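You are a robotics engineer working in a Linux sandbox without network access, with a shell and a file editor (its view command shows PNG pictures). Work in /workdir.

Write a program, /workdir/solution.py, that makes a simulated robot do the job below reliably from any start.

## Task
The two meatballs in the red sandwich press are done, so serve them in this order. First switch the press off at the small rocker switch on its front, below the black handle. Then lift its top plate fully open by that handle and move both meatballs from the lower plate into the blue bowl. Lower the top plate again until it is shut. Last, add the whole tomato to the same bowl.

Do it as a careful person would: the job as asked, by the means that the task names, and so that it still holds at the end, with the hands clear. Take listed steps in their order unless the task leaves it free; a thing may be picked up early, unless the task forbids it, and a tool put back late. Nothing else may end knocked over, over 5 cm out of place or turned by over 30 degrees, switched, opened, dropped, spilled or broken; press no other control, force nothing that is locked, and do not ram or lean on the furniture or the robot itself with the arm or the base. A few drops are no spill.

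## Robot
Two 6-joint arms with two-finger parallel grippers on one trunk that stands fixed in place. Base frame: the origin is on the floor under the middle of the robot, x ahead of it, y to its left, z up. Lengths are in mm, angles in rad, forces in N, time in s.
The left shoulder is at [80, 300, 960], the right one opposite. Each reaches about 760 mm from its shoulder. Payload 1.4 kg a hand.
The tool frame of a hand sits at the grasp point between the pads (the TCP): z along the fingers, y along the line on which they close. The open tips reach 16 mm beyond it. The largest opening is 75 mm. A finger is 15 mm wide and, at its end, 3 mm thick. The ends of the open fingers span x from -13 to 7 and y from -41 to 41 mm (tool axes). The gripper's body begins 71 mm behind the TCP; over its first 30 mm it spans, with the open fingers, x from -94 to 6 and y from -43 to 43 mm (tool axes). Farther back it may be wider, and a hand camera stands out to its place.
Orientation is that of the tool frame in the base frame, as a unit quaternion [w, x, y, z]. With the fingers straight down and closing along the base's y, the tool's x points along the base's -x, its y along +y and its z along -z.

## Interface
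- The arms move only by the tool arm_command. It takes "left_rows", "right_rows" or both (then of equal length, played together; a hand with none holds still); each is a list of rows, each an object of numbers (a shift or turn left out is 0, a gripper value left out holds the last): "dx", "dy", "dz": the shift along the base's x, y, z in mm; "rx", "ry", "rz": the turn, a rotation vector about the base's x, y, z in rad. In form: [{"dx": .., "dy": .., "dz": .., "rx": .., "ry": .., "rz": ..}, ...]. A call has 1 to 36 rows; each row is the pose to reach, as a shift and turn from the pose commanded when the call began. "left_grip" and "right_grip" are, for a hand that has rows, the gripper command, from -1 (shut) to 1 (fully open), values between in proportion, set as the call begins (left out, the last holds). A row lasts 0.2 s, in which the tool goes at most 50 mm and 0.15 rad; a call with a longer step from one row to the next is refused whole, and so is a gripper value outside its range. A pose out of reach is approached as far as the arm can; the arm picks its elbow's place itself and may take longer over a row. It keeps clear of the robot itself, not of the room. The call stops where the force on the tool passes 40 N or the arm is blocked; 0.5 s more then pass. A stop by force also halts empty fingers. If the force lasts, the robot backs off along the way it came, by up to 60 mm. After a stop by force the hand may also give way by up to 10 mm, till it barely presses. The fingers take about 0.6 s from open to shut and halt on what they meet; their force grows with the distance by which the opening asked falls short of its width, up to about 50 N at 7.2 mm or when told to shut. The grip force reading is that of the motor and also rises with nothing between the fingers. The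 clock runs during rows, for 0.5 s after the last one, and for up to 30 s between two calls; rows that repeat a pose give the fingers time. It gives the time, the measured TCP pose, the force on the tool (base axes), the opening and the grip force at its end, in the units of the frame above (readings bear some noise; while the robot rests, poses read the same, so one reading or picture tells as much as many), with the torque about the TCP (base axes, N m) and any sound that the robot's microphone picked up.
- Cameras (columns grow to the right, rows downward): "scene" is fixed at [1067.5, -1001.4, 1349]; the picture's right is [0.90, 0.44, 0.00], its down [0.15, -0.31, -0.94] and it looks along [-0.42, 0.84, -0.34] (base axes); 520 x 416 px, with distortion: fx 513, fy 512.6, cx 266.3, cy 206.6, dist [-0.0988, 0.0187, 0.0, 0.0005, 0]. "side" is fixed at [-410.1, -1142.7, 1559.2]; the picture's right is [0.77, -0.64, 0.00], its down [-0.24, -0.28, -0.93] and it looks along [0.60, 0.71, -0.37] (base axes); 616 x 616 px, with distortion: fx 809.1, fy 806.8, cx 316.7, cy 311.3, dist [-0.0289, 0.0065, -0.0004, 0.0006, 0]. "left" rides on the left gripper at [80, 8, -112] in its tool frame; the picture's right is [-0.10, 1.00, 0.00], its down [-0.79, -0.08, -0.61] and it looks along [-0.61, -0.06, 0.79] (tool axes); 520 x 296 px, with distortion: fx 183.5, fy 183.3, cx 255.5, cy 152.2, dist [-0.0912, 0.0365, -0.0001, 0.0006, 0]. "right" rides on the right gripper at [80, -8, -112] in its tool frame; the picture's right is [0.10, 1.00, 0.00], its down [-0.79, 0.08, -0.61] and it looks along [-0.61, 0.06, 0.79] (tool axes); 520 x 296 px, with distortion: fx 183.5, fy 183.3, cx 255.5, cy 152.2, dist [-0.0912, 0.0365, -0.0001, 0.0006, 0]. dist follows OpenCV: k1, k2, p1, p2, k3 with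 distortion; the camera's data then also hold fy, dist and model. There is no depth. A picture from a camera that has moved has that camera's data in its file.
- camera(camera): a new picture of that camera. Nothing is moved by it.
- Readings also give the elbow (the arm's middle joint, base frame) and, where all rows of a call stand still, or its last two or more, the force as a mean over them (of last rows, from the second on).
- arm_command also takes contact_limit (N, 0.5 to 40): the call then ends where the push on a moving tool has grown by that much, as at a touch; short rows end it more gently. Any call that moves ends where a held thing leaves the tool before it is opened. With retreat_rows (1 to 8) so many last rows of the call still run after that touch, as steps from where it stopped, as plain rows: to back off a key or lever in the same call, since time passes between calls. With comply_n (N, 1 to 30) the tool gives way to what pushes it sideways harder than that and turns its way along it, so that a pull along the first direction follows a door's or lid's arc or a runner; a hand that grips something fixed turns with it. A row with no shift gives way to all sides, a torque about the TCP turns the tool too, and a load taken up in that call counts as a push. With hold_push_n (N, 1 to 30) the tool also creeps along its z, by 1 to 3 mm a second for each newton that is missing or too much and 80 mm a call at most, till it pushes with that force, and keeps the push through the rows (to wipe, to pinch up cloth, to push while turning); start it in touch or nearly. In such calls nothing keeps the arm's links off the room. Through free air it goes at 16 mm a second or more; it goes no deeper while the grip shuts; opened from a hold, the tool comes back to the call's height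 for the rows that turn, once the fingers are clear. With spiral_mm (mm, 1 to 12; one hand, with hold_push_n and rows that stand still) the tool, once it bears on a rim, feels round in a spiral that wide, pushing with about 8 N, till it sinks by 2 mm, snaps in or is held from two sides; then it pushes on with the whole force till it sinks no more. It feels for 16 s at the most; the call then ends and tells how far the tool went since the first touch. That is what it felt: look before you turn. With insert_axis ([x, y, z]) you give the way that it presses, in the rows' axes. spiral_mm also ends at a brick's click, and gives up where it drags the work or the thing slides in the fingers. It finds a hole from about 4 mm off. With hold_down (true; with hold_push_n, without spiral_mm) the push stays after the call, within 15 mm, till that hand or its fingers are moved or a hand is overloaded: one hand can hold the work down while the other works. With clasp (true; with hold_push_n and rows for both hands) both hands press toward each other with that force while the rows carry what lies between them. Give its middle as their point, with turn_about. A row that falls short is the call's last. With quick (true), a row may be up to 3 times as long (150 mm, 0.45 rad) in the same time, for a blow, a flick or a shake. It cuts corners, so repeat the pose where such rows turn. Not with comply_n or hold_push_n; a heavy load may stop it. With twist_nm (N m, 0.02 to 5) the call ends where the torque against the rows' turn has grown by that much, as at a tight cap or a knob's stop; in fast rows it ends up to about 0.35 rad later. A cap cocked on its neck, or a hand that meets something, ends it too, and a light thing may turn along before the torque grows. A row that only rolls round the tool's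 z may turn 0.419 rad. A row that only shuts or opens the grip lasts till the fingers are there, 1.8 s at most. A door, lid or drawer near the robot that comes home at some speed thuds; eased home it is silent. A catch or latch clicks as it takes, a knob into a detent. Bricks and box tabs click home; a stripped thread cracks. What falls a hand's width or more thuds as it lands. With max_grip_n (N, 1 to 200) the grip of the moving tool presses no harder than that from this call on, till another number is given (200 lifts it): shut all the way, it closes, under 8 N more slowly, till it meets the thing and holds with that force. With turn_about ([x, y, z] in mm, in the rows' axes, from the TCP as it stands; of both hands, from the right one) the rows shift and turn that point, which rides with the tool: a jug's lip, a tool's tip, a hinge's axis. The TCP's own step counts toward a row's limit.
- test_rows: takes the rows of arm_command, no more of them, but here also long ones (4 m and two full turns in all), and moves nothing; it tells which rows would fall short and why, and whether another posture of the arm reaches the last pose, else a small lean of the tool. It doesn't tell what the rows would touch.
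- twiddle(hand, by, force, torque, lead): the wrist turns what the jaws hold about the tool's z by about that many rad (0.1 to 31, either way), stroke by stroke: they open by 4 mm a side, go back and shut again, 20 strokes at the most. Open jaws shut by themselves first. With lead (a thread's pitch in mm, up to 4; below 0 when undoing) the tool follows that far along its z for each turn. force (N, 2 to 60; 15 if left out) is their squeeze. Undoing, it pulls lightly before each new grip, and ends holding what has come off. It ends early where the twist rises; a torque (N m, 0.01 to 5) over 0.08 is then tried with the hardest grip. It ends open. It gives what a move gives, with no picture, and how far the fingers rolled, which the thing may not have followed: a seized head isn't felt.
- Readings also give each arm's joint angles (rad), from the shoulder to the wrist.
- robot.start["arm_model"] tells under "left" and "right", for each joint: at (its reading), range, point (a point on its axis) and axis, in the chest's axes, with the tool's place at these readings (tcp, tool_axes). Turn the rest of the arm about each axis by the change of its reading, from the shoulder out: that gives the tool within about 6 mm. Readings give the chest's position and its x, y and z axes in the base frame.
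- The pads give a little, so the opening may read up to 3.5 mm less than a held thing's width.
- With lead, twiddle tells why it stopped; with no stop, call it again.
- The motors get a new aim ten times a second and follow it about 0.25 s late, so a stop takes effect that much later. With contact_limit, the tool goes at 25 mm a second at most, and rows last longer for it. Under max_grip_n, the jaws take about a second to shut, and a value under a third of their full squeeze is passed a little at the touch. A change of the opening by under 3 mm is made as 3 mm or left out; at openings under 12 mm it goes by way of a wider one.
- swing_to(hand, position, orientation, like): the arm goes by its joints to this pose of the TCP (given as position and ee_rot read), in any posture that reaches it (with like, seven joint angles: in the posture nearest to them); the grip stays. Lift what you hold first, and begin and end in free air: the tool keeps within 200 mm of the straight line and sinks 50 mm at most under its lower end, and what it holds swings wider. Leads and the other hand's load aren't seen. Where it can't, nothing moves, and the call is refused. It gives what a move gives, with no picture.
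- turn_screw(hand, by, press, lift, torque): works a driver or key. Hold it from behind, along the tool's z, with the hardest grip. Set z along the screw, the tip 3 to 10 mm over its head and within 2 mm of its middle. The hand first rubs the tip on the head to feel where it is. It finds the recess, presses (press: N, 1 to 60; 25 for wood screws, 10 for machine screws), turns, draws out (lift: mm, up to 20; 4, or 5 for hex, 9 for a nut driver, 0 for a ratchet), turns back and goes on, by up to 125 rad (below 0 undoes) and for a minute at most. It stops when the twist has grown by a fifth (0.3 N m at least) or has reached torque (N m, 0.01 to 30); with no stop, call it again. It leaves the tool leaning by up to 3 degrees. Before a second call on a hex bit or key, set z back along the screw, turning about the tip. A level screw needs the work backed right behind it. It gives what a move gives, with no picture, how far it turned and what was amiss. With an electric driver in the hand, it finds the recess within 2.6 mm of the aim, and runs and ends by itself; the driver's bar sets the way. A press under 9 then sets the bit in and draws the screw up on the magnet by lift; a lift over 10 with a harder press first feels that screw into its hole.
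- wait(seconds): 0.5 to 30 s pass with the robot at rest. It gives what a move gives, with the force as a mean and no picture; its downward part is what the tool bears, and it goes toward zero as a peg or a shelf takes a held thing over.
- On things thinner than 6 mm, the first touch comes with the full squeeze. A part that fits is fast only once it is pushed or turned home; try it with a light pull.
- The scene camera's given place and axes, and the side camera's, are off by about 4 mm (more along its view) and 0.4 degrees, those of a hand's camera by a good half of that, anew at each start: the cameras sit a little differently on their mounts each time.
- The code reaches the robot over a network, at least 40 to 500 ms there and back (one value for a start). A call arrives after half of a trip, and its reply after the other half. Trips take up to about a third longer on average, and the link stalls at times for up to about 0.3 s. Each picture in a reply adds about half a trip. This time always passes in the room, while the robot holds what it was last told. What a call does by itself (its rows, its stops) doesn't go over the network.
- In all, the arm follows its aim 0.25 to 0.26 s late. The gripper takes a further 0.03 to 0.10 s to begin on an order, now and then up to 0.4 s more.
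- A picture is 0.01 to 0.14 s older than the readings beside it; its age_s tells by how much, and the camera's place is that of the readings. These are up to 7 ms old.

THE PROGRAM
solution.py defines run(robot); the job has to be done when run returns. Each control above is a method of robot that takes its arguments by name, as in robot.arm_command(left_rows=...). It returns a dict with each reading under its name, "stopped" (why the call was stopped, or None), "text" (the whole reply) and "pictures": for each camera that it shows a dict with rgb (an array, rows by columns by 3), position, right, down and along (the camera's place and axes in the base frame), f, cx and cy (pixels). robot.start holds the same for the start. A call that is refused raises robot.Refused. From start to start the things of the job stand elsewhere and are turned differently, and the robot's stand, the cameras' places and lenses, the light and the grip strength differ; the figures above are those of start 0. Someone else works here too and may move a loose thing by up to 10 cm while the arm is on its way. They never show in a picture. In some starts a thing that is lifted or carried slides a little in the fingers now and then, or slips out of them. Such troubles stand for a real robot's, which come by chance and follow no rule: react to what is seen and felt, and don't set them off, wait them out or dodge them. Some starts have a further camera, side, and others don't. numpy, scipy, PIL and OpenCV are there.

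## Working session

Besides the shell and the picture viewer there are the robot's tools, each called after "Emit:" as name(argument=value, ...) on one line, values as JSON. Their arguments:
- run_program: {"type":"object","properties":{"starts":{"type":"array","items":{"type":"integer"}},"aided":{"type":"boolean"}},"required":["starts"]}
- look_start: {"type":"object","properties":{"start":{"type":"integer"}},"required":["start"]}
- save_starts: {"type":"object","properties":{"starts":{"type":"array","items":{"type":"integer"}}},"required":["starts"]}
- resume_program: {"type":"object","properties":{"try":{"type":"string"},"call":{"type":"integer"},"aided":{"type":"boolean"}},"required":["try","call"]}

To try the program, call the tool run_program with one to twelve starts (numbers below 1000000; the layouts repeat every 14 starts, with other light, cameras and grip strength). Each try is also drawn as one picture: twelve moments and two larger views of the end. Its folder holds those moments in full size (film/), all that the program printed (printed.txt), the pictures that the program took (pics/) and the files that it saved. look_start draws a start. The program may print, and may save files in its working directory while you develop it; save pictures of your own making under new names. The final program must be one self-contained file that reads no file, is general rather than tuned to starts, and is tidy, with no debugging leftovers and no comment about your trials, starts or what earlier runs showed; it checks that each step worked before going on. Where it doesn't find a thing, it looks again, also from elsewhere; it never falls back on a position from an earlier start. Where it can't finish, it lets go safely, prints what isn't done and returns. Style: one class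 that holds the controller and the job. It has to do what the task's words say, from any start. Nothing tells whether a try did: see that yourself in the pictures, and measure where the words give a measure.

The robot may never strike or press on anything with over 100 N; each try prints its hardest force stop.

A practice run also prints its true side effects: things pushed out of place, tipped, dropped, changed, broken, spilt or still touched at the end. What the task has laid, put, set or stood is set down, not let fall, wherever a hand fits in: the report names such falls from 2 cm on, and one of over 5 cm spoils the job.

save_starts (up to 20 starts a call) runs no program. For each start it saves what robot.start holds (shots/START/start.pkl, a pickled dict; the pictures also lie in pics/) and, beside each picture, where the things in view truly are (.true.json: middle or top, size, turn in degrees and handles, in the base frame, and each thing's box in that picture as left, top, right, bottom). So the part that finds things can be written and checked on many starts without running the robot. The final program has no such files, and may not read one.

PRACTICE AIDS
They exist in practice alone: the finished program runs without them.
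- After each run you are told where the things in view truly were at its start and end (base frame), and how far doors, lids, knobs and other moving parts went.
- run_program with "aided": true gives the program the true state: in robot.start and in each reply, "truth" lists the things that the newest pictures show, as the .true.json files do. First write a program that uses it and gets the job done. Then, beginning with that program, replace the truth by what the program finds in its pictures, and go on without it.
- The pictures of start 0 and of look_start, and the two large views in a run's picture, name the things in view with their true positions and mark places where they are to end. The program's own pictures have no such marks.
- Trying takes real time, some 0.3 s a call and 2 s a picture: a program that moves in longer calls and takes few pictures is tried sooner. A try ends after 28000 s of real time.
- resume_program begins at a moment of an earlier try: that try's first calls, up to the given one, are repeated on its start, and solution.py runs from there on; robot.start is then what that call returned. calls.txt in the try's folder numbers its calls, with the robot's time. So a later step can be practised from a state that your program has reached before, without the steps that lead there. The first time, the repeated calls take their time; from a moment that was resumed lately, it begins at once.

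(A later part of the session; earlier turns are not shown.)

```bash
cd /workdir; ls; ls runs; wc -l src/*.py; cat src/a_geo.py
```

```text
__pycache__
build.sh
dev
job.py
pics
runs
shots
solution.py
src
start0
tools
v
002_start1
003_start10
003_start12
003_start2
003_start3
004_start1
005_start2
005_start4
005_start8
  480 src/a_geo.py
  387 src/b_ctl.py
   49 src/c_job.py
  916 total
"""Serves the meatballs from the sandwich press, and then the tomato, into the blue bowl.

The outline of the press is matched in every picture. A Kalman filter turns these matches into the
press's pose, its lid angle and the errors of the joint readings and cameras, so that the hands are
steered by where they truly are. Lengths are in mm, angles in rad unless said otherwise.
"""

import itertools

import cv2
import numpy as np
from scipy.ndimage import map_coordinates
from scipy.spatial.transform import Rotation

UP = np.array([0.0, 0.0, 1.0])

# The robot.
HANDS = ("left", "right")
JOINTS = [0, 1, 3, 4, 5, 6]
FRICTION = np.radians([0.17, 0.55, 0.45, 0.33, 0.3, 0.27])  # how far a joint rests behind its aim
STIFFNESS = np.array([80, 80, 80, 10, 10, 10]) * 1000.0  # N mm per rad
READING_ERROR = np.radians([1.2, 2.2, 2.2, 2.8, 2.2, 3.0])
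WIDEST = 75.0
# A finger's section along the tool's z: z, its far edge in x (the near one is at 7), thickness.
FINGER = np.array([(-62, -62, 25), (-50, -60, 23), (-25, -35, 10), (0, -19, 4.5), (16, -8, 3)], float)

# The press, in its own frame: x along the hinge, y from front to back, z up from the table.
HINGE = np.array([0.0, 118.0, 71.0])
BASE = ((-149.9, -130.0, 7.8), (149.9, 98.8, 45.2), 17.8)  # corner, corner, rounding
LID = ((-148.8, -129.2, 74.1), (148.8, 97.7, 117.9), 19.5)
PLATE_X, PLATE_FRONT, PLATE_BACK, PLATE_TOP = 138.4, -117.9, 85.0, 59.0
BASE_SEAM, LID_SEAM = 44.9, 75.6
BAR = np.array([0.0, -182.9, 85.0])
BAR_RADIUS, HANDLE_X, HANDLE_BEND = 10.3, 105.8, 27.6
ROCKER_OFF = np.array([110.3, -136.0, 21.5])
LAMP = np.array([85.4, -130.4, 25.6])
SHUT, AJAR, OPEN = 0.0, np.radians(8), np.radians(100)
USUAL_TABLE = 740.0

# The loose things: colour, and outline as (radius, height over the middle).
RED, DARK, BLUE, BROWN = range(4)
BALL = 17.0
SHAPES = {
    "bowl": (BLUE, np.array([(27, -28), (29, -24), (41, -14), (48, -1), (52, 14), (55.5, 27.5)])),
    "tomato": (RED, np.array([(15, -25.5), (23, -22), (28.5, -16), (31.8, -8), (32.7, 0), (31.8, 8),
                              (28.5, 16), (23, 22), (15, 25.5)])),
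    "meatball": (BROWN, BALL * np.sin(np.linspace(-1.5, 1.5, 13)[:, None] + [np.pi / 2, 0])),
}

# The filter's state: press (x, y, z, turn), lid angle, joint or camera errors, hand cameras' shifts.
PRESS, LID_ANGLE, STATES = np.arange(4), 4, 35
ERROR = {name: 5 + 6 * k + np.arange(6) for k, name in enumerate(HANDS + ("scene", "side"))}
MOUNT = {hand: 29 + 3 * k + np.arange(3) for k, hand in enumerate(HANDS)}


# ---- Frames and cameras ----

def norm(v):
    return np.linalg.norm(v, axis=-1)


def unit(v):
    return np.asarray(v, float) / np.maximum(norm(v), 1e-9)[..., None]


def spin(axis, angle):
    """The rotation(s) by angle about a unit axis."""
    cross, angle = np.cross(np.eye(3), axis), np.asarray(angle, float)[..., None, None]
    return np.eye(3) + np.sin(angle) * cross + (1 - np.cos(angle)) * (cross @ cross)


def turn(vector):
    return Rotation.from_rotvec(vector).as_matrix()


def turn_between(a, b):
    """The rotation vector that turns frame a into frame b."""
    return Rotation.from_matrix(b[..., :3, :3] @ np.swapaxes(a[..., :3, :3], -1, -2)).as_rotvec()


def frame(axes=np.eye(3), at=(0, 0, 0)):
    axes, at = np.asarray(axes, float), np.asarray(at, float)
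    pose = np.zeros(np.broadcast_shapes(axes.shape[:-2], at.shape[:-1]) + (4, 4))
    pose[..., :3, :3], pose[..., :3, 3], pose[..., 3, 3] = axes, at, 1
    return pose


def frame_of_axes(axes, at):
    return frame(Rotation.from_matrix(np.array(axes, float).T).as_matrix(), at)


def apply(pose, points):
    points = np.asarray(points, float)
    if points.ndim == 1:
        return pose[..., :3, :3] @ points + pose[..., :3, 3]
    return points @ np.swapaxes(pose[..., :3, :3], -1, -2) + pose[..., None, :3, 3]


def within(pose, points):
    """The points in the coordinates of one frame."""
    return (points - pose[:3, 3]) @ pose[:3, :3]


def aim(yaw, pitch, roll):
    """Tool axes with the fingers heading along yaw, dipping by pitch and rolled about themselves."""
    return spin(UP, yaw) @ spin((0, 1, 0), np.pi / 2 + pitch) @ spin(UP, roll)


def holding(axes, point, offset):
    """The tool pose(s) with these axes that have the point at this offset in the tool."""
    return frame(axes, point - (axes @ np.asarray(offset, float)[..., None])[..., 0])


def grid(*ranges):
    return np.stack(np.meshgrid(*ranges, indexing="ij"), -1).reshape(-1, len(ranges)).astype(float)


def circle(count):
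    angles = np.arange(count) * 2 * np.pi / count
    return np.column_stack([np.cos(angles), np.sin(angles)])


def project(view, points):
    """Pixels of points that are given in the camera's frame."""
    depth = np.maximum(points[..., 2], 1e-3)
    x, y = np.clip(points[..., 0] / depth, -4, 4), np.clip(points[..., 1] / depth, -4, 4)
    k1, k2, p1, p2, k3 = view.get("dist", np.zeros(5))
    r = x * x + y * y
    gain = 1 + r * (k1 + r * (k2 + r * k3))
    x, y = x * gain + 2 * p1 * x * y + p2 * (r + 2 * x * x), y * gain + p1 * (r + 2 * y * y) + 2 * p2 * x * y
    return np.stack([view["f"] * x + view["cx"], view.get("fy", view["f"]) * y + view["cy"]], -1)


def pick_pixels(image, pixels, outside):
    """The image's values at the nearest pixels, or `outside` beyond its border."""
    height, width = image.shape
    col, row = np.rint(pixels[..., 0]).astype(int), np.rint(pixels[..., 1]).astype(int)
    inside = (col > 0) & (col < width - 1) & (row > 0) & (row < height - 1)
    return np.where(inside, image[row.clip(0, height - 1), col.clip(0, width - 1)], outside)


# ---- Arms ----

def arm_of(start, hand):
    """The geometry of one arm in the base frame."""
    model, chest = start["arm_model"][hand], frame_of_axes(start["chest axes"], start["chest position"])
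    arm = {key: np.array(model[key], float)[JOINTS] for key in ("at", "range", "point", "axis")}
    point = arm["point"] = apply(chest, arm["point"])
    axis = arm["axis"] = unit(arm["axis"] @ chest[:3, :3].T)
    tool = arm["tool"] = chest @ frame_of_axes(model["tool_axes"], model["tcp"])
    wrist = point[4] + axis[4] * (axis[4] @ (point[5] - point[4]))
    arm.update(wrist=within(tool, wrist), jut=norm((point[1] - point[0])[:2]), sign=np.ones(6), zero=np.zeros(6),
               lengths=norm(np.diff([point[1], point[2], point[3], wrist], axis=0)))
    plain = inverse(arm, tool)[0]
    arm["sign"] = np.sign(np.diag(inverse(arm, tool_pose(arm, arm["at"] + 0.05 * np.eye(6)))[0] - plain))
    arm["zero"] = arm["at"] - arm["sign"] * plain
    outward = -axis[4] * np.sign(axis[4] @ tool[:3, 0])
    arm["bulk"] = [np.linspace(point[1], point[2], 7), np.linspace(point[2], point[3], 7),
                   np.array([(point[3] + wrist) / 2, wrist + 35 * outward, wrist + 68 * outward])]
    return arm


def link_moves(arm, joints):
    """For each link, the motion that takes it from the model's posture to these joint angles."""
    moves, change = [np.eye(4)], joints - arm["at"]
    for k, (point, axis) in enumerate(zip(arm["point"], arm["axis"])):
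        axes = spin(axis, change[..., k])
        moves.append(moves[-1] @ frame(axes, point - axes @ point))
    return moves[1:]


def tool_pose(arm, joints):
    return link_moves(arm, joints)[-1] @ arm["tool"]


def inverse(arm, tool):
    """The elbow-up joint angles for tool pose(s), and the reach that is left over."""
    upper, fore, hand = arm["lengths"]
    x, y, z = np.moveaxis(apply(tool, arm["wrist"]) - [*arm["point"][0, :2], arm["point"][1, 2]], -1, 0)
    heading = np.arctan2(y, x)
    axes = spin(UP, -heading) @ tool[..., :3, :3]
    pitch, yaw = np.arctan2(-axes[..., 2, 2], axes[..., 0, 2]), np.arcsin(axes[..., 1, 2].clip(-1, 1))
    roll = np.arctan2(axes[..., 1, 0], axes[..., 1, 1])
    out, up = np.hypot(x, y) - arm["jut"] - hand * np.cos(pitch), z + hand * np.sin(pitch)
    bend = np.arccos(np.clip((out ** 2 + up ** 2 - upper ** 2 - fore ** 2) / (2 * upper * fore), -1, 1))
    lift = np.arctan2(up, out) + np.arctan2(fore * np.sin(bend), upper + fore * np.cos(bend))
    plain = np.stack([heading, lift, bend, pitch + lift - bend, yaw, roll], -1)
    return arm["zero"] + arm["sign"] * plain, upper + fore - np.hypot(out, up)


def hand_spheres(width):
    """Spheres (x, y, z, radius) that fill the gripper and its camera, in the tool frame."""
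    spheres = [(*centre, 11) for centre in grid(np.linspace(-84, -2, 6), np.linspace(-35, 35, 5), (-72, -91))]
    spheres += [(-44, 0, z, 32) for z in (-115, -140, -165)] + [(x, 0, -120, 11) for x in (0, 20, 40, 60)]
    spheres += [(80, 0, -114, 20)]
    for z in (14, 8, 2, -4, -11, -19, -28, -39, -52):
        far, radius = np.interp(z, FINGER[:, 0], FINGER[:, 1]), np.interp(z, FINGER[:, 0], FINGER[:, 2]) / 2
        for x in np.linspace(far + radius, 7.5 - radius, 3 if z > 5 else 5):
            spheres += [(x, side * (width / 2 + radius), z, radius) for side in (-1, 1)]
    return np.array(spheres, float)


def arm_spheres(arm, joints, spheres):
    """Centres and radii of spheres that fill the arm and hand at these joint angles."""
    moves = link_moves(arm, joints)
    centres = [apply(move, points) for move, points in zip(moves[1:], arm["bulk"])]
    centres = np.concatenate(centres + [apply(moves[-1] @ arm["tool"], spheres[:, :3])], -2)
    return centres, np.r_[np.full(centres.shape[-2] - len(spheres), 42.0), spheres[:, 3]]


# ---- Shapes ----

def box(low, high, rounding, pose=np.eye(4)):
    """A rounded box: the frame of its middle, the half sizes of its core, and its rounding."""
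    low, high = np.array(low, float), np.array(high, float)
    return pose @ frame(at=(low + high) / 2), np.maximum((high - low) / 2 - rounding, 0), rounding


def box_gap(part, points):
    pose, half, rounding = part
    beyond = np.abs(within(pose, points)) - half
    return norm(np.maximum(beyond, 0)) + np.minimum(beyond.max(-1), 0) - rounding


def ray_gap(part, eye, rays, near, far):
    """By how much each ray misses a rounded box between two distances."""
    pose, half, rounding = part
    eye, rays = within(pose, eye), rays @ pose[:3, :3]
    for _ in range(10):
        middle = np.broadcast_to((near + far) / 2, len(rays))
        point = eye + rays * middle[:, None]
        miss = point - np.clip(point, -half, half)
        past = (miss * rays).sum(1) > 0
        near, far = np.where(past, near, middle), np.where(past, middle, far)
    return norm(miss) - rounding


def bowl_gap(points):
    """Distance from the bowl's wall, for points given from its middle."""
    wall = np.vstack([(0, -23), (22, -22), SHAPES["bowl"][1][2:] - (1.5, 0)])
    flat = np.stack([norm(points[..., :2]), points[..., 2]], -1)
    gaps = [norm(flat - a - np.clip((flat - a) @ step / (step @ step), 0, 1)[..., None] * step)
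            for a, step in zip(wall, np.diff(wall, axis=0))]
    return np.min(gaps, 0) - 2


def lid_pose(angle):
    axes = spin((-1, 0, 0), angle)
    return frame(axes, HINGE - axes @ HINGE)


def press_pose(state):
    return frame(spin(UP, state[3]), state[:3])


def press_parts(angle):
    lid, cut = lid_pose(angle), 0.62 * HANDLE_BEND
    parts = {"base": box(*BASE), "lid": box(*LID, lid),
             "rocker": box(ROCKER_OFF + (-8, 0, -4), ROCKER_OFF + (8, 10, 17), 1),
             "plate": box((-PLATE_X, PLATE_FRONT, BASE_SEAM - 4), (PLATE_X, PLATE_BACK, PLATE_TOP), 1),
             "top plate": box((-PLATE_X, PLATE_FRONT, PLATE_TOP + 4), (PLATE_X, PLATE_BACK, LID_SEAM + 4), 1, lid),
             "hinge": box((-85, 92, 38), (85, 131, 82), 4)}
    half = np.array([(HANDLE_X, 55, 0), (HANDLE_X, cut, 0), (HANDLE_X - cut, 0, 0)])
    corners = BAR + np.vstack([half, half[::-1] * (-1, 1, 1)])
    for k, (a, step) in enumerate(zip(corners, np.diff(corners, axis=0))):
        pose = lid @ frame(spin(UP, np.arctan2(step[1], step[0])), a + step / 2)
        parts[f"handle {k}"] = pose, np.array([norm(step) / 2, 0, 0]), BAR_RADIUS
    return parts


def round_surface(kind):
    """Points all over a loose thing, from its middle."""
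    return np.vstack([np.c_[radius * circle(48), np.full(48, height)] for radius, height in SHAPES[kind][1]])


def tube_outline(centres, along, radius, eye):
    """Where lines of sight graze a tube with these centres and directions: points and normals."""
    sight = eye - centres
    across = sight - along * (sight * along).sum(-1, keepdims=True)
    length = np.maximum(norm(across), radius + 1e-3)[:, None]
    aside = np.sqrt(length ** 2 - radius ** 2) * np.cross(along, across)
    normals = np.vstack([(radius * across + side * aside) / length ** 2 for side in (-1, 1)])
    return np.tile(centres, (2, 1)) + radius * normals, normals


def box_outline(part, eye, step):
    """The outline of a rounded box as seen from the eye: points and normals."""
    pose, half, rounding = part
    eye, points, normals = within(pose, eye), [], []
    for signs in grid(*[(-1, 1)] * 3):
        corner = half * signs
        sight, share = unit(eye - corner), min(rounding / norm(eye - corner), 1)
        across = unit(np.cross(sight, (0.1, 0.2, 1)))
        ring = share * sight + np.sqrt(1 - share ** 2) * circle(24) @ [across, np.cross(sight, across)]
        ring = ring[(ring * signs >= 0).all(1)]
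        points.append(corner + rounding * ring)
        normals.append(ring)
        for k in np.flatnonzero((signs > 0) & (half > 2)):
            along = np.eye(3)[k]
            centres = corner - np.arange(0, 2 * half[k], step)[:, None] * along
            point, normal = tube_outline(centres, along, rounding, eye)
            outer = (normal * signs >= -1e-6).all(1)
            points.append(point[outer])
            normals.append(normal[outer])
    return apply(pose, np.vstack(points)), np.vstack(normals) @ pose[:3, :3].T


def handle_outline(lid, eye, step):
    """The outline of the handle as seen from the eye: points and normals."""
    straight, bend = np.arange(step / 2, HANDLE_X - HANDLE_BEND, step), np.linspace(0, np.pi / 2, 7)
    leg = np.arange(HANDLE_BEND + step, 45, step)
    x = np.r_[straight, HANDLE_X - HANDLE_BEND * (1 - np.sin(bend)), np.full(len(leg), HANDLE_X)]
    y = np.r_[0 * straight, HANDLE_BEND * (1 - np.cos(bend)), leg]
    centres = apply(lid, BAR + np.column_stack([np.r_[-x[::-1], x], np.r_[y[::-1], y], np.zeros(2 * len(x))]))
    along = unit(np.gradient(centres, axis=0))
    sideways = np.abs((unit(eye - centres) * along).sum(1)) < 0.95
    return tube_outline(centres[sideways], along[sideways], BAR_RADIUS, eye)


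def seam_lines(pose, height, facing, eye, step):
    """Where a red shell meets its black plate, on the sides that face the eye: points and normals."""
    corners = apply(pose, [(-PLATE_X, PLATE_BACK, height), (-PLATE_X, PLATE_FRONT, height),
                           (PLATE_X, PLATE_FRONT, height), (PLATE_X, PLATE_BACK, height)])
    points, normals, face = [], [], facing * pose[:3, 2]
    for corner, side in zip(corners, np.diff(corners, axis=0)):
        line = corner + np.arange(12, norm(side) - 10, step)[:, None] * unit(side)
        sight, out = unit(eye - line), np.cross(unit(side), pose[:3, 2])
        normal = unit(np.cross(sight, side))
        shown = (sight @ out > 0.25) & (sight @ face > 0.08)
        points.append(line[shown])
        normals.append((normal * np.sign(normal @ (face - out))[:, None])[shown])
    return np.vstack(points), np.vstack(normals)


def press_edges(angle, eye, step=7):
    """The edges of the press that show from the eye: points, normals, colours, and which are on the lid."""
    parts, lid = press_parts(angle), lid_pose(angle)
    points, normals = box_outline(parts["lid"], eye, step)
    upward = normals @ lid[:3, 2]
    grazing = (upward > 0.965) & ((normals - upward[:, None] * lid[:3, 2]) @ (eye - parts["lid"][0][:3, 3]) < 0)
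    edges = []
    for own, colour, on_lid, (points, normals) in (
            (("base",), RED, False, box_outline(parts["base"], eye, step)),
            (("lid",), RED, True, (points[~grazing], normals[~grazing])),
            (("handle",), DARK, True, handle_outline(lid, eye, step)),
            (("base", "plate"), RED, False, seam_lines(np.eye(4), BASE_SEAM, 1, eye, step)),
            (("lid", "top plate"), RED, True, seam_lines(lid, LID_SEAM, -1, eye, step))):
        distance, shown = norm(points - eye), np.ones(len(points), bool)
        inner, outer = unit(points - 2 * normals - eye), unit(points + 0.006 * distance[:, None] * normals - eye)
        for name, part in parts.items():
            if not name.startswith(own):
                alike = len(own) == 1 and (colour == RED) == (name in ("base", "lid", "rocker"))
                shown &= ray_gap(part, eye, inner, 0, distance) > 1
                shown &= ray_gap(part, eye, outer, 0, distance + 500 * alike) > 1
        edges.append((points[shown], normals[shown], np.full(shown.sum(), colour), np.full(shown.sum(), on_lid)))
    return [np.concatenate(column) for column in zip(*edges)]


def round_edges(kind, centre, eye):
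    """The outline of a loose thing as seen from the eye: points (from its middle) and normals."""
    surface, sight = round_surface(kind), unit(centre - eye)
    across = unit(np.cross(sight, UP + 1e-4))
    normals = circle(48) @ [across, np.cross(sight, across)]
    rays = surface + centre - eye
    return surface[np.argmax((rays / (rays @ sight)[:, None]) @ normals.T, 0)], normals


def finger_edges(width):
    """The edges of the fingers that their own camera sees sharply, in the tool frame: points and normals."""
    lines = (((7, 1.3, 12), (7, 6.15, -14), (0, 1, 0)), ((7, 10.2, -24), (7, 18.6, -44), (0, 1, 0)),
             ((-19.1, 0, 0), (-35.2, 0, -25), (0, -1, 0)))
    points = np.vstack([np.linspace(a, b, 8) for a, b, _ in lines]) + (0, width / 2, 0)
    normals = np.repeat([normal for _, _, normal in lines], 8, axis=0)
    return np.vstack([points, points * (1, -1, 1)]), np.vstack([normals, normals * (1, -1, 1)])


# ---- Pictures ----

def colour_maps(rgb):
    """For each colour, a level that grows with it and the pixels that have it, after white balance."""
    image = rgb.astype(np.float32)
    palest = image.min(2)
    white = image[palest >= np.percentile(palest, 85)].mean(0)
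    r, g, b = np.moveaxis(image * np.clip(white.mean() / white, 0.8, 1.25), -1, 0)
    bright = np.maximum(np.maximum(r, g), b)
    red, blue, brown = r - g - 0.6 * np.abs(g - b), b - r, r - g
    return (np.stack([red, -bright, blue, brown]),
            np.stack([red > 0.28 * bright + 6, (bright < 120) & (red < 0.2 * bright + 10),
                      (blue > 0.15 * bright + 4) & (b >= g - 2),
                      (brown > 0.17 * bright + 5) & (g - b > 0.1 * brown)]))


def hull_mask(view, points, grow):
    """The pixels covered by the convex hull of points in the camera's frame."""
    mask = np.zeros(view["rgb"].shape[:2], np.uint8)
    points = points[points[:, 2] > 0.1 * norm(points)]
    if len(points) > 2:
        hull = cv2.convexHull(np.rint(project(view, points)).astype(np.int32))
        cv2.fillConvexPoly(mask, hull, 1)
        cv2.polylines(mask, [hull], True, 1, 2 * grow + 1)
    return mask > 0


def edge_shifts(view, hidden, pixels, across, colours, reach):
    """For each expected edge: how far off the picture has it, whether it has it, whether it can be seen."""
    steps = np.arange(-reach - 3, reach + 3.01, 0.5)
    line = pixels[:, None] + across[:, None] * steps[:, None]
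    where = [np.broadcast_to(colours[:, None], line.shape[:2]), line[..., 1], line[..., 0]]
    level, coloured = (map_coordinates(view[key], where, float, order=1, mode="nearest") for key in ("level", "has"))
    blind = pick_pixels(hidden, line, True)
    inner = (level[:, :-12] + level[:, 2:-10] + level[:, 3:-9]) / 3
    outer = (level[:, 12:] + level[:, 10:-2] + level[:, 9:-3]) / 3
    slope, steps = level[:, 4:-8] - level[:, 8:-4], steps[6:-6]
    good = (inner - outer > 0.33 * np.abs(inner) + 7) & (slope > 6) & (coloured[:, :-12] + coloured[:, 2:-10] > 0.9)
    good &= ~(blind[:, :-12] | blind[:, 6:-6] | blind[:, 12:])
    good[:, 1:-1] &= (slope[:, 1:-1] >= slope[:, :-2]) & (slope[:, 1:-1] > slope[:, 2:])
    score = (good * np.sqrt(np.abs(slope)) * np.exp(-0.5 * (steps / reach) ** 2))[:, 1:-1]
    rows, best = np.arange(len(pixels)), score.argmax(1) + 1
    before, peak, after = slope[rows, best - 1], slope[rows, best], slope[rows, best + 1]
    shift = steps[best] + 0.25 * np.clip((before - after) / np.minimum(before - 2 * peak + after, -1e-6), -1, 1)
    middle = blind.shape[1] // 2
    return shift, score.max(1) > 0, ~blind[:, middle - 6:middle + 7].any(1)


def fit_edges(view, hidden, model, prior, cov, free, guess=None, noise=2.5):
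    """A robust Kalman update that lays a model's edges on the picture's.

    model(state) gives the edges' colours and a function that places their points, moved out along
    their normals by a given length, in the camera's frame for any state near by. Returns the state,
    its covariance, the number of points that match and their share of those that can be seen.
    """
    state, known, reach = (prior if guess is None else guess).copy(), np.linalg.inv(cov), None
    for _ in range(12):
        colours, place = model(state)
        points = place(state, 0)
        if len(points) < 8:
            return prior, cov, 0, 0.0
        pixels = project(view, points)
        across = unit(project(view, place(state, 0.3)) - pixels)
        slopes = np.zeros((len(points), len(state)))
        for k in free:
            nudged = state + 1e-5 * (np.arange(len(state)) == k)
            slopes[:, k] = ((project(view, place(nudged, 0)) - pixels) * across).sum(1) / 1e-5
        spread = np.sqrt(((slopes @ cov) * slopes).sum(1))[~pick_pixels(hidden, pixels, True)]
        if len(spread) < 8:
            return prior, cov, 0, 0.0
        blur = np.hypot(0.5, 0.6 * view["f"] / norm(points))
        settled = reach is not None and reach <= 4
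        reach = np.clip(3 * np.percentile(spread, 75), 4, 30) if reach is None else max(0.65 * reach, 3.5)
        shift, found, seen = edge_shifts(view, hidden, pixels, across, colours, np.rint(reach))
        change = np.zeros(len(state))
        for tolerance in (0.6, 0.36, 0.24, 0.15, 0.15):
            misfit = (shift - slopes @ change) / np.maximum(tolerance * reach, 1.5 * blur)
            weight = found / (1 + misfit ** 2) ** 2 / (noise * blur) ** 2
            information = known + slopes.T @ (slopes * weight[:, None])
            change = np.linalg.solve(information, slopes.T @ (weight * shift) + known @ (prior - state))
        state += change
        if settled:
            break
    matches = (found & seen & (np.abs(shift - slopes @ change) < 2.2 * blur)).sum()
    return state, np.linalg.inv(information), matches, matches / max(seen.sum(), 1)


def blob_scores(view, hidden, camera, kind, centres):
    """How much each place looks like this kind of thing: its colour within, and not around it."""
    colour, profile = SHAPES[kind]
    radius, height = profile.max(0)
    sight = unit(centres - camera[:3, 3])
    across = unit(np.cross(sight, UP + 1e-4))
    tall = np.hypot(radius * sight[:, 2], height * norm(sight[:, :2]))
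    axes = np.stack([radius * across, tall[:, None] * np.cross(sight, across)], 1)
    score = np.zeros(len(centres))
    for sign, pattern in ((1, np.vstack([0.3 * circle(5), 0.75 * circle(12)])), (-1, 1.4 * circle(16))):
        pixels = project(view, within(camera, centres[:, None] + pattern @ axes))
        seen = ~pick_pixels(hidden, pixels, True)
        hits = (pick_pixels(view["has"][colour], pixels, False) & seen).sum(1)
        score += sign * hits / np.maximum(seen.sum(1), 0.6 * len(pattern))
    return score
```

```bash
cd /workdir; cat src/b_ctl.py
```

```text
class Server:
    """The controller and the job. The left hand works the lid, the right hand does the rest."""

    def __init__(self, robot):
        self.robot, self.reading = robot, robot.start
        self.arms = {hand: arm_of(robot.start, hand) for hand in HANDS}
        self.angles = {hand: arm["at"] for hand, arm in self.arms.items()}  # as read
        self.aims = dict(self.angles)  # as commanded
        self.mounts = {hand: np.linalg.inv(arm["tool"]) @ self.given_pose(robot.start["pictures"][hand])
                       for hand, arm in self.arms.items()}
        self.fixed_cameras = [name for name in ("scene", "side") if name in robot.start["pictures"]]
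        self.state = np.zeros(STATES)
        self.state[2], self.state[LID_ANGLE] = USUAL_TABLE, AJAR
        self.cov = np.diag(np.r_[1, 1, 1, 1, 0.03, READING_ERROR, READING_ERROR,
                                 np.tile([0.007, 0.007, 0.007, 4, 4, 4], 2), np.full(6, 2.2)] ** 2)
        self.press_found = False
        self.things = {}  # the middle of each loose thing, where it was last seen
        self.held, self.hold = None, None  # the thing in the right hand, and where in the tool it is
        self.on_handle = False
        self.random = np.random.default_rng(0)

    # ---- What is known ----

    @staticmethod
    def given_pose(picture):
        return frame_of_axes([picture[key] for key in ("right", "down", "along")], picture["position"])

    def joints(self, hand):
        return self.angles[hand] + self.state[ERROR[hand]]

    def tool(self, hand):
        return tool_pose(self.arms[hand], self.joints(hand))

    def width(self, hand):
        return self.reading[f"{hand}_grip_width"]

    def press(self):
        return press_pose(self.state)

    def mount(self, hand, state):
        return frame(at=state[MOUNT[hand]]) @ self.mounts[hand]

    def camera_pose(self, view, state):
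        name, error = view["name"], state[ERROR[view["name"]]]
        if name in HANDS:
            return tool_pose(self.arms[name], view["joints"] + error) @ self.mount(name, state)
        return frame(turn(error[:3]) @ view["given"][:3, :3], view["given"][:3, 3] + error[3:])

    def doubt(self, index, spread):
        """Makes some of the filter's states less certain."""
        self.cov[index, index] += np.square(spread)

    # ---- Seeing ----

    def view_of(self, camera, picture):
        """A picture with its colour maps and the pixels that the robot covers."""
        view = dict(picture, name=camera, given=self.given_pose(picture), aligned=False)
        view["level"], view["has"] = colour_maps(view["rgb"])
        covered = np.zeros(view["rgb"].shape[:2], np.uint8)
        if camera in HANDS:
            read = view["given"] @ np.linalg.inv(self.mounts[camera])
            view["joints"] = self.angles[camera] = inverse(self.arms[camera], read)[0]
            covered |= self.gripper_mask(view, camera, self.width(camera))
        pose = self.camera_pose(view, self.state)
        for hand in set(HANDS) - {camera}:
            centres, radii = arm_spheres(self.arms[hand], self.joints(hand), hand_spheres(self.width(hand)))
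            for centre, radius in zip(within(pose, centres), radii):
                if centre[2] > 0.4 * norm(centre):
                    pixel = np.rint(project(view, centre)).astype(int).tolist()
                    cv2.circle(covered, pixel, int(view["f"] * (radius + 8) / centre[2]), 1, -1)
        view["robot"] = covered > 0
        return view

    def gripper_mask(self, view, hand, width):
        """The pixels that a hand covers in its own camera."""
        mount = self.mount(hand, self.state)
        mask = hull_mask(view, within(mount, grid((8, -94), (-45, 45), (-62, -101))), 4)
        for side, pair in itertools.product((-1, 1), zip(FINGER, FINGER[1:])):
            corners = [(x, side * (width / 2 + y), z) for z, far, thick in pair for x in (7.5, far) for y in (0, thick)]
            mask |= hull_mask(view, within(mount, np.array(corners)), 3)
        return mask

    def things_mask(self, view, names):
        """The pixels that these loose things cover."""
        pose, mask = self.camera_pose(view, self.state), np.zeros_like(view["robot"])
        for name in names:
            centre = apply(self.tool("right"), self.hold) if name == self.held else self.things[name]
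            mask |= hull_mask(view, within(pose, centre + round_surface(name.split()[0])), 3)
        return mask

    def fit_press(self, view, prior, cov, guess=None):
        def model(state):
            eye = within(press_pose(state), self.camera_pose(view, state)[:3, 3])
            points, normals, colours, on_lid = press_edges(state[LID_ANGLE], eye)

            def place(other, out):
                moved = points + out * normals
                moved[on_lid] = apply(lid_pose(other[LID_ANGLE] - state[LID_ANGLE]), moved[on_lid])
                return within(self.camera_pose(view, other), apply(press_pose(other), moved))
            return colours, place

        hidden = view["robot"] | self.things_mask(view, self.things)
        free = np.r_[PRESS, LID_ANGLE, ERROR[view["name"]], MOUNT.get(view["name"], PRESS[:0])]
        return fit_edges(view, hidden, model, prior, cov, free, guess)

    def align(self, view):
        """Corrects the filter by the press's edges in a picture, from several guesses if need be."""
        fits = [self.fit_press(view, self.state, self.cov)]
        while len(fits) < 6 and max(fit[3] for fit in fits) < 0.5 and (fits[0][2] or len(fits) < 3):
            guess = self.random.multivariate_normal(self.state, self.cov)
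            fits.append(self.fit_press(view, self.state, self.cov, guess))
        state, cov, matches, share = max(fits, key=lambda fit: fit[2] * fit[3])
        view["aligned"] = matches >= 25 and share >= 0.4
        if view["aligned"]:
            self.state, self.cov = state, cov

    def align_fingers(self, view):
        """Corrects a hand camera's place on the hand by where it sees the open fingers."""
        hand = view["name"]
        points, normals = finger_edges(self.width(hand))

        def model(_):
            return np.full(len(points), DARK), lambda state, out: within(self.mount(hand, state), points + out * normals)

        state, cov, matches, _ = fit_edges(view, np.zeros_like(view["robot"]), model, self.state, self.cov,
                                           MOUNT[hand], noise=4)
        if matches >= 30:
            self.state, self.cov = state, cov

    def look(self, camera):
        view = self.view_of(camera, self.robot.camera(camera=camera)["pictures"][camera])
        if camera in HANDS and self.width(camera) > WIDEST - 1 and not self.held:
            self.align_fingers(view)
        if self.press_found:
            self.align(view)
        return view

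    def search_press(self, view):
        """Looks for the press at every large red patch of a picture, turned every way."""
        camera, guesses = self.camera_pose(view, self.state), []
        eye, red = camera[:3, 3], view["has"][RED] & ~view["robot"]
        places = grid(np.arange(200, 1000, 25), np.arange(-600, 601, 25), [USUAL_TABLE + 80])
        pixels = project(view, within(camera, places[:, None] + grid(*[(-70, -25, 25, 70)] * 2, (-40, 30))))
        redness = pick_pixels(red, pixels, False).mean(1) * (norm(places - eye) > 150)
        for _ in range(2):
            middle = places[redness.argmax()]
            if redness.max() < 0.15:
                break
            redness[norm(places - middle) < 250] = 0
            along_sight = (middle - eye) / min(middle[2] - eye[2], -150) * np.array([-60, -30, 0, 30, 60])[:, None]
            origins = (middle - 80 * UP + along_sight[:, None] + grid(*[np.arange(-105, 106, 15)] * 2, [0])).reshape(-1, 3)
            for yaw in np.radians(np.arange(0, 360, 10)):
                pose = frame(spin(UP, yaw), middle - 80 * UP)
                points, normals, colours, _ = press_edges(self.state[LID_ANGLE], within(pose, eye), 22)
                hits = []
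                for out in (-9, 9):
                    pixels = project(view, within(camera, origins[:, None] + (points + out * normals) @ pose[:3, :3].T))
                    hit = np.where(colours == RED, *(pick_pixels(view["has"][k], pixels, False) for k in (RED, DARK)))
                    hits.append(np.where(pick_pixels(view["robot"], pixels, True), 0.3, hit))
                score = (hits[0] * (1 - hits[1])).mean(1)
                guesses.append((score.max(), *origins[score.argmax()], yaw))
        cov, fits = self.cov.copy(), []
        cov[PRESS], cov[:, PRESS] = 0, 0
        cov[PRESS, PRESS] = np.square([20, 20, 20, 0.1])
        for guess in sorted(guesses, reverse=True)[:6]:
            fits.append(self.fit_press(view, np.r_[guess[1:], self.state[len(PRESS):]], cov))
        state, cov, matches, share = max(fits, key=lambda fit: fit[2] * fit[3], default=(None, None, 0, 0))
        if matches >= 90 and share >= 0.55:
            self.state, self.cov, self.press_found = state, cov, True
        return self.press_found

    def spot(self, view, name, places, height_doubt=2.0):
        """The middle of a loose thing, if the picture shows it at one of these places."""
        kind, camera = name.split()[0], self.camera_pose(view, self.state)
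        others = [other for other in self.things if other not in (name, "bowl")]
        hidden = view["robot"] | self.things_mask(view, others)
        if kind == "tomato":
            for part in (press_parts(self.state[LID_ANGLE])[key] for key in ("base", "lid")):
                corners = apply(self.press() @ part[0], grid(*[(-1, 1)] * 3) * (part[1] + 0.8 * part[2]))
                edges = np.linspace(corners[:, None], corners, 8).reshape(-1, 3)
                hidden = hidden | hull_mask(view, within(camera, edges), 2)
        scores = blob_scores(view, hidden, camera, kind, places)
        if not len(scores) or scores.max() < 0.55:
            return None

        def model(centre):
            points, normals = round_edges(kind, centre, camera[:3, 3])
            return np.full(len(points), SHAPES[kind][0]), lambda at, out: within(camera, at + points + out * normals)

        guess = places[scores.argmax()]
        centre, _, matches, share = fit_edges(view, hidden, model, guess, np.diag([8, 8, height_doubt]) ** 2,
                                              range(3), noise=1.5)
        return centre if matches >= 14 and share >= 0.45 else None

    def table_places(self, kind, around=None, reach=130):
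        """Places where a thing of this kind could stand on the table."""
        radius, height = SHAPES[kind][1].max(0)
        middle, reach = ((600, 0), 560) if around is None else (around[:2], reach)
        steps = np.arange(-reach, reach + 1, radius / 4 if around is None else radius / 7)
        places = grid(steps + middle[0], steps + middle[1], [self.state[2] + height])
        beside_press = np.abs(within(self.press(), places)[:, :2] - (0, -15)) > np.array([150, 115]) + 0.5 * radius
        return places[beside_press.any(1) & (places[:, 0] > 200) & (places[:, 0] < 1000)]

    def update(self, view, name, anywhere=False):
        """Looks for a thing that stands on the table, near where it last was or anywhere."""
        centre = self.spot(view, name, self.table_places(name, None if anywhere else self.things.get(name)))
        if centre is not None:
            self.things[name] = centre
        return centre is not None

    # ---- Planning ----

    def solve(self, hand, tools, margin=0.0):
        """The joint angles for tool pose(s), and whether the arm can take them with this margin."""
        arm = self.arms[hand]
        joints, spare = inverse(arm, tools)
        read = joints - self.state[ERROR[hand]]
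        inside = ((read > arm["range"][:, 0] + margin) & (read < arm["range"][:, 1] - margin)).all(-1)
        return joints, inside & (spare > 0.3) & ((read[..., 2] - arm["zero"][2]) * arm["sign"][2] > 0.24 + margin)

    def room(self, hand, joints, width, ignore=(), lid_angle=None):
        """The least distance of the arm, the hand and what it holds from everything else."""
        spheres = hand_spheres(width)
        if self.held and hand == "right" and "held" not in ignore:
            spheres = np.vstack([spheres, (*self.hold, SHAPES[self.held.split()[0]][1].max())])
        centres, radii = arm_spheres(self.arms[hand], joints, spheres)
        gap, on_press = centres[..., 2] - self.state[2], within(self.press(), centres)
        if self.press_found:
            near = box_gap(box((-150, -195, 0), (150, 240, 385), 0), on_press) < radii + 50
            parts = press_parts(self.state[LID_ANGLE] if lid_angle is None else lid_angle)
            gap[near] = np.min([gap[near]] + [box_gap(parts[name], on_press[near]) for name in parts
                                              if name not in ignore], 0)
        for name in set(self.things) - {self.held, *ignore}:
            away = norm(centres - self.things[name]) - SHAPES[name.split()[0]][1].max()
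            if name == "bowl":
                near = away < radii + 50
                away[near] = bowl_gap(centres[near] - self.things[name])
            gap = np.minimum(gap, away)
        return (gap - radii).min(-1)

    def route(self, hand, goal, width):
        """The shortest of some paths to these joint angles that keeps its distance from everything."""
        arm, start, vias = self.arms[hand], self.joints(hand), []
        for tool in tool_pose(arm, np.array([start, goal])):
            inward = unit((arm["point"][0] - tool[:3, 3]) * (1, 1, 0))
            shifts = grid((0, 30, 70, 120, 190), (0, 50, 110), (0, 50))[1:] @ [UP, inward, -tool[:3, 2]]
            joints, possible = self.solve(hand, frame(at=shifts) @ tool, 0.02)
            vias.append([[]] + [[via] for via in joints[possible]])
        routes = [np.array([start, *a, *b, goal]) for a, b in itertools.product(*vias)]
        lever = np.array([500, 500, 400, 250, 200, 90])
        routes.sort(key=lambda route: norm(np.diff(route, axis=0) * lever).sum())
        ends, best = self.room(hand, np.array([start, goal]), width), (-np.inf, None)
        for route in routes[:12] + routes[12::max(len(routes) // 150, 1)]:
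            along = np.r_[0, np.cumsum(norm(np.diff(route, axis=0) * lever) + 1e-6)]
            steps = np.union1d(np.arange(0, along[-1], 15), along)
            path = np.column_stack([np.interp(steps, along, column) for column in route.T])
            wanted = np.minimum(np.minimum(ends[0] - 2 + 0.1 * steps, ends[1] - 2 + 0.1 * (along[-1] - steps)), 22)
            slack = (self.room(hand, path, width) - wanted).min()
            if slack > best[0]:
                best = slack, path
            if slack >= 0:
                break
        if best[0] < -8:
            raise RuntimeError(f"no free way for the {hand} hand")
        return best[1]

    # ---- Moving ----

    def follow(self, hand, path, pace, **options):
        """Moves the arm along true joint angles, by at most `pace` mm a row. Returns why it stopped, if it did."""
        arm = self.arms[hand]
        tools = tool_pose(arm, path)
        along = np.r_[0, np.cumsum(np.maximum(norm(np.diff(tools[:, :3, 3], axis=0)) / pace, 1e-6 + norm(
            turn_between(tools[:-1], tools[1:])) / min(0.005 * pace, 0.11)))]
        steps = np.r_[0, np.cumsum(np.convolve(np.ones(int(along[-1]) + 1), np.ones(2 + (along[-1] > 4))))]
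        rows = np.column_stack([np.interp(steps / steps[-1] * along[-1], along, column) for column in path.T])
        heading = rows[1:] - rows[np.maximum(np.arange(1, len(rows)) - 4, 0)]
        aims = rows[1:] - self.state[ERROR[hand]] + FRICTION * np.tanh(heading / 0.002)
        if not (self.on_handle and hand == "left"):
            self.aims[hand] = self.angles[hand] + np.clip(self.aims[hand] - self.angles[hand], -FRICTION, FRICTION)
        for part in np.array_split(aims, -(-len(aims) // 36)):
            if self.command(hand, part, **options):
                return self.reading["stopped"]
        return None

    def command(self, hand, aims, **options):
        """One call that aims the joints at each of these readings in turn. Returns why it stopped, if it did."""
        arm, before = self.arms[hand], self.angles[hand]
        start, tools = tool_pose(arm, self.aims[hand]), tool_pose(arm, aims)
        rows = np.column_stack([tools[:, :3, 3] - start[:3, 3], turn_between(start, tools)])
        rows = [dict(zip(("dx", "dy", "dz", "rx", "ry", "rz"), row)) for row in rows.tolist()]
        self.reading = self.robot.arm_command(**{f"{hand}_rows": rows}, **options)
        self.angles[hand] = np.array(self.reading[f"{hand}_joint angles"])[JOINTS]
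        self.aims[hand] = self.angles[hand] if self.reading["stopped"] else aims[-1]
        self.doubt(ERROR[hand], 0.001 + 0.007 * np.sqrt(np.abs(self.angles[hand] - before).max()))
        return self.reading["stopped"]

    def grip(self, hand, width, force=200, rows=3):
        """Sets the fingers' opening, with the arm at rest."""
        self.command(hand, np.tile(self.aims[hand], (rows, 1)), max_grip_n=force,
                     **{f"{hand}_grip": float(np.clip(2 * width / WIDEST - 1, -1, 1))})

    def push(self, hand, point, force):
        """Builds up a force on what a point of the tool is touching, and lets it go again."""
        places = apply(tool_pose(self.arms[hand], self.joints(hand) + 1e-4 * np.eye(7, 6)), point)
        strain = (places[:6] - places[6]) / 1e-4 @ force / STIFFNESS
        shares = np.array([0.2, 0.4, 0.6, 0.8, 1, 1, 1, 0.7, 0.35, 0])
        self.command(hand, self.aims[hand] + shares[:, None] * strain)

    def line_to(self, hand, tool, pace=12):
        """Moves the hand straight to a pose. Returns whether it could."""
        start, shares = self.tool(hand), np.linspace(0, 1, 12)[:, None]
        path, possible = self.solve(hand, frame(turn(shares * turn_between(start, tool)) @ start[:3, :3],
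                                                start[:3, 3] + shares * (tool - start)[:3, 3]))
        return possible[-1] and not self.follow(hand, path, pace)

    def travel(self, hand, tool, pace=36):
        """Moves the hand to a pose, around whatever is in the way. Returns whether it could."""
        goal, possible = self.solve(hand, tool)
        return possible and not self.follow(hand, self.route(hand, goal, self.width(hand)), pace)

    def park(self, hand):
        """Takes the hand out of the way, high and near its shoulder."""
        shoulder = self.arms[hand]["point"][1]
        yaw = 0.2 * np.sign(shoulder[1])
        self.travel(hand, frame(aim(yaw, 1.2, 0), shoulder + spin(UP, yaw) @ (290, 0, 30)))

    def look_at(self, hand, target, extent=60.0):
        """Takes a picture of a place from a new, free viewpoint that has the press in sight too."""
        arm, count = self.arms[hand], 1500
        heading = np.arctan2(*(target - arm["point"][0])[1::-1])
        axes = aim(*self.random.uniform((heading - 0.6, 0.9, -0.9), (heading + 0.6, 1.6, 0.9), (count, 3)).T)
        offsets = self.random.uniform((-160, -90, 40 + extent), (10, 90, 110 + 2 * extent), (count, 3))
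        tools = holding(axes, target, offsets)
        joints, possible = self.solve(hand, tools, 0.1)
        tools, joints = tools[possible][:300], joints[possible][:300]
        picture, cameras = self.robot.start["pictures"][hand], np.linalg.inv(tools @ self.mounts[hand])
        covered = self.gripper_mask(picture, hand, self.width(hand))
        score = -0.1 * np.abs(joints - self.joints(hand)).max(1)
        for weight, points in ((3, target + grid(*[(-extent, 0, extent)] * 2, [0])),
                               (self.press_found, apply(self.press(), grid((-150, 0, 150), (-150, 0, 100), (10, 110))))):
            score += weight * (~pick_pixels(covered, project(picture, apply(cameras, points)), True)).mean(1)
        high = tools[:, 2, 3] > self.state[2] + (110 if self.press_found else 230)
        free = high & (self.room(hand, joints, WIDEST) > 45)
        if free.any():
            self.travel(hand, tools[free][score[free].argmax()])
        return self.look(hand)

    # ---- Finding things ----

    def find_press(self):
        """Finds the press, moving the arms out of the cameras' way and looking round if need be."""
        self.press_found = False
        for attempt in range(6):
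            if any(self.search_press(self.look(camera)) for camera in self.fixed_cameras):
                return
            for hand in HANDS:
                if attempt == 0:
                    self.line_to(hand, frame(at=100 * UP) @ self.tool(hand), 30)
                    continue
                target = (self.random.uniform(450, 650), self.arms[hand]["point"][0, 1] / 5, USUAL_TABLE)
                if self.search_press(self.look_at(hand, np.array(target), 130)):
                    return
                self.park(hand)
        raise RuntimeError("the sandwich press was not found")

    def find(self, name):
        """Finds a thing on the table with the right hand's camera, asking the fixed ones where to look."""
        for attempt in range(7):
            if attempt or name not in self.things:
                any(self.update(self.look(camera), name, anywhere=True) for camera in self.fixed_cameras)
            target = self.things.get(name)
            if target is None or attempt > 2:
                target = np.array([*self.random.uniform((400, -350), (750, 100)), self.state[2]])
            if self.update(self.look_at("right", target, 60 + 15 * attempt), name, anywhere=attempt > 0):
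                return
        raise RuntimeError(f"the {name} was not found")

    def survey(self):
        self.find_press()
        views = [self.look(camera) for camera in self.fixed_cameras]
        for name in ("bowl", "tomato"):
            any(self.update(view, name) for view in views)
        self.look_at("right", apply(self.press(), (80, -100, 40)), 110)
        for name in ("bowl", "tomato"):
            self.find(name)
```

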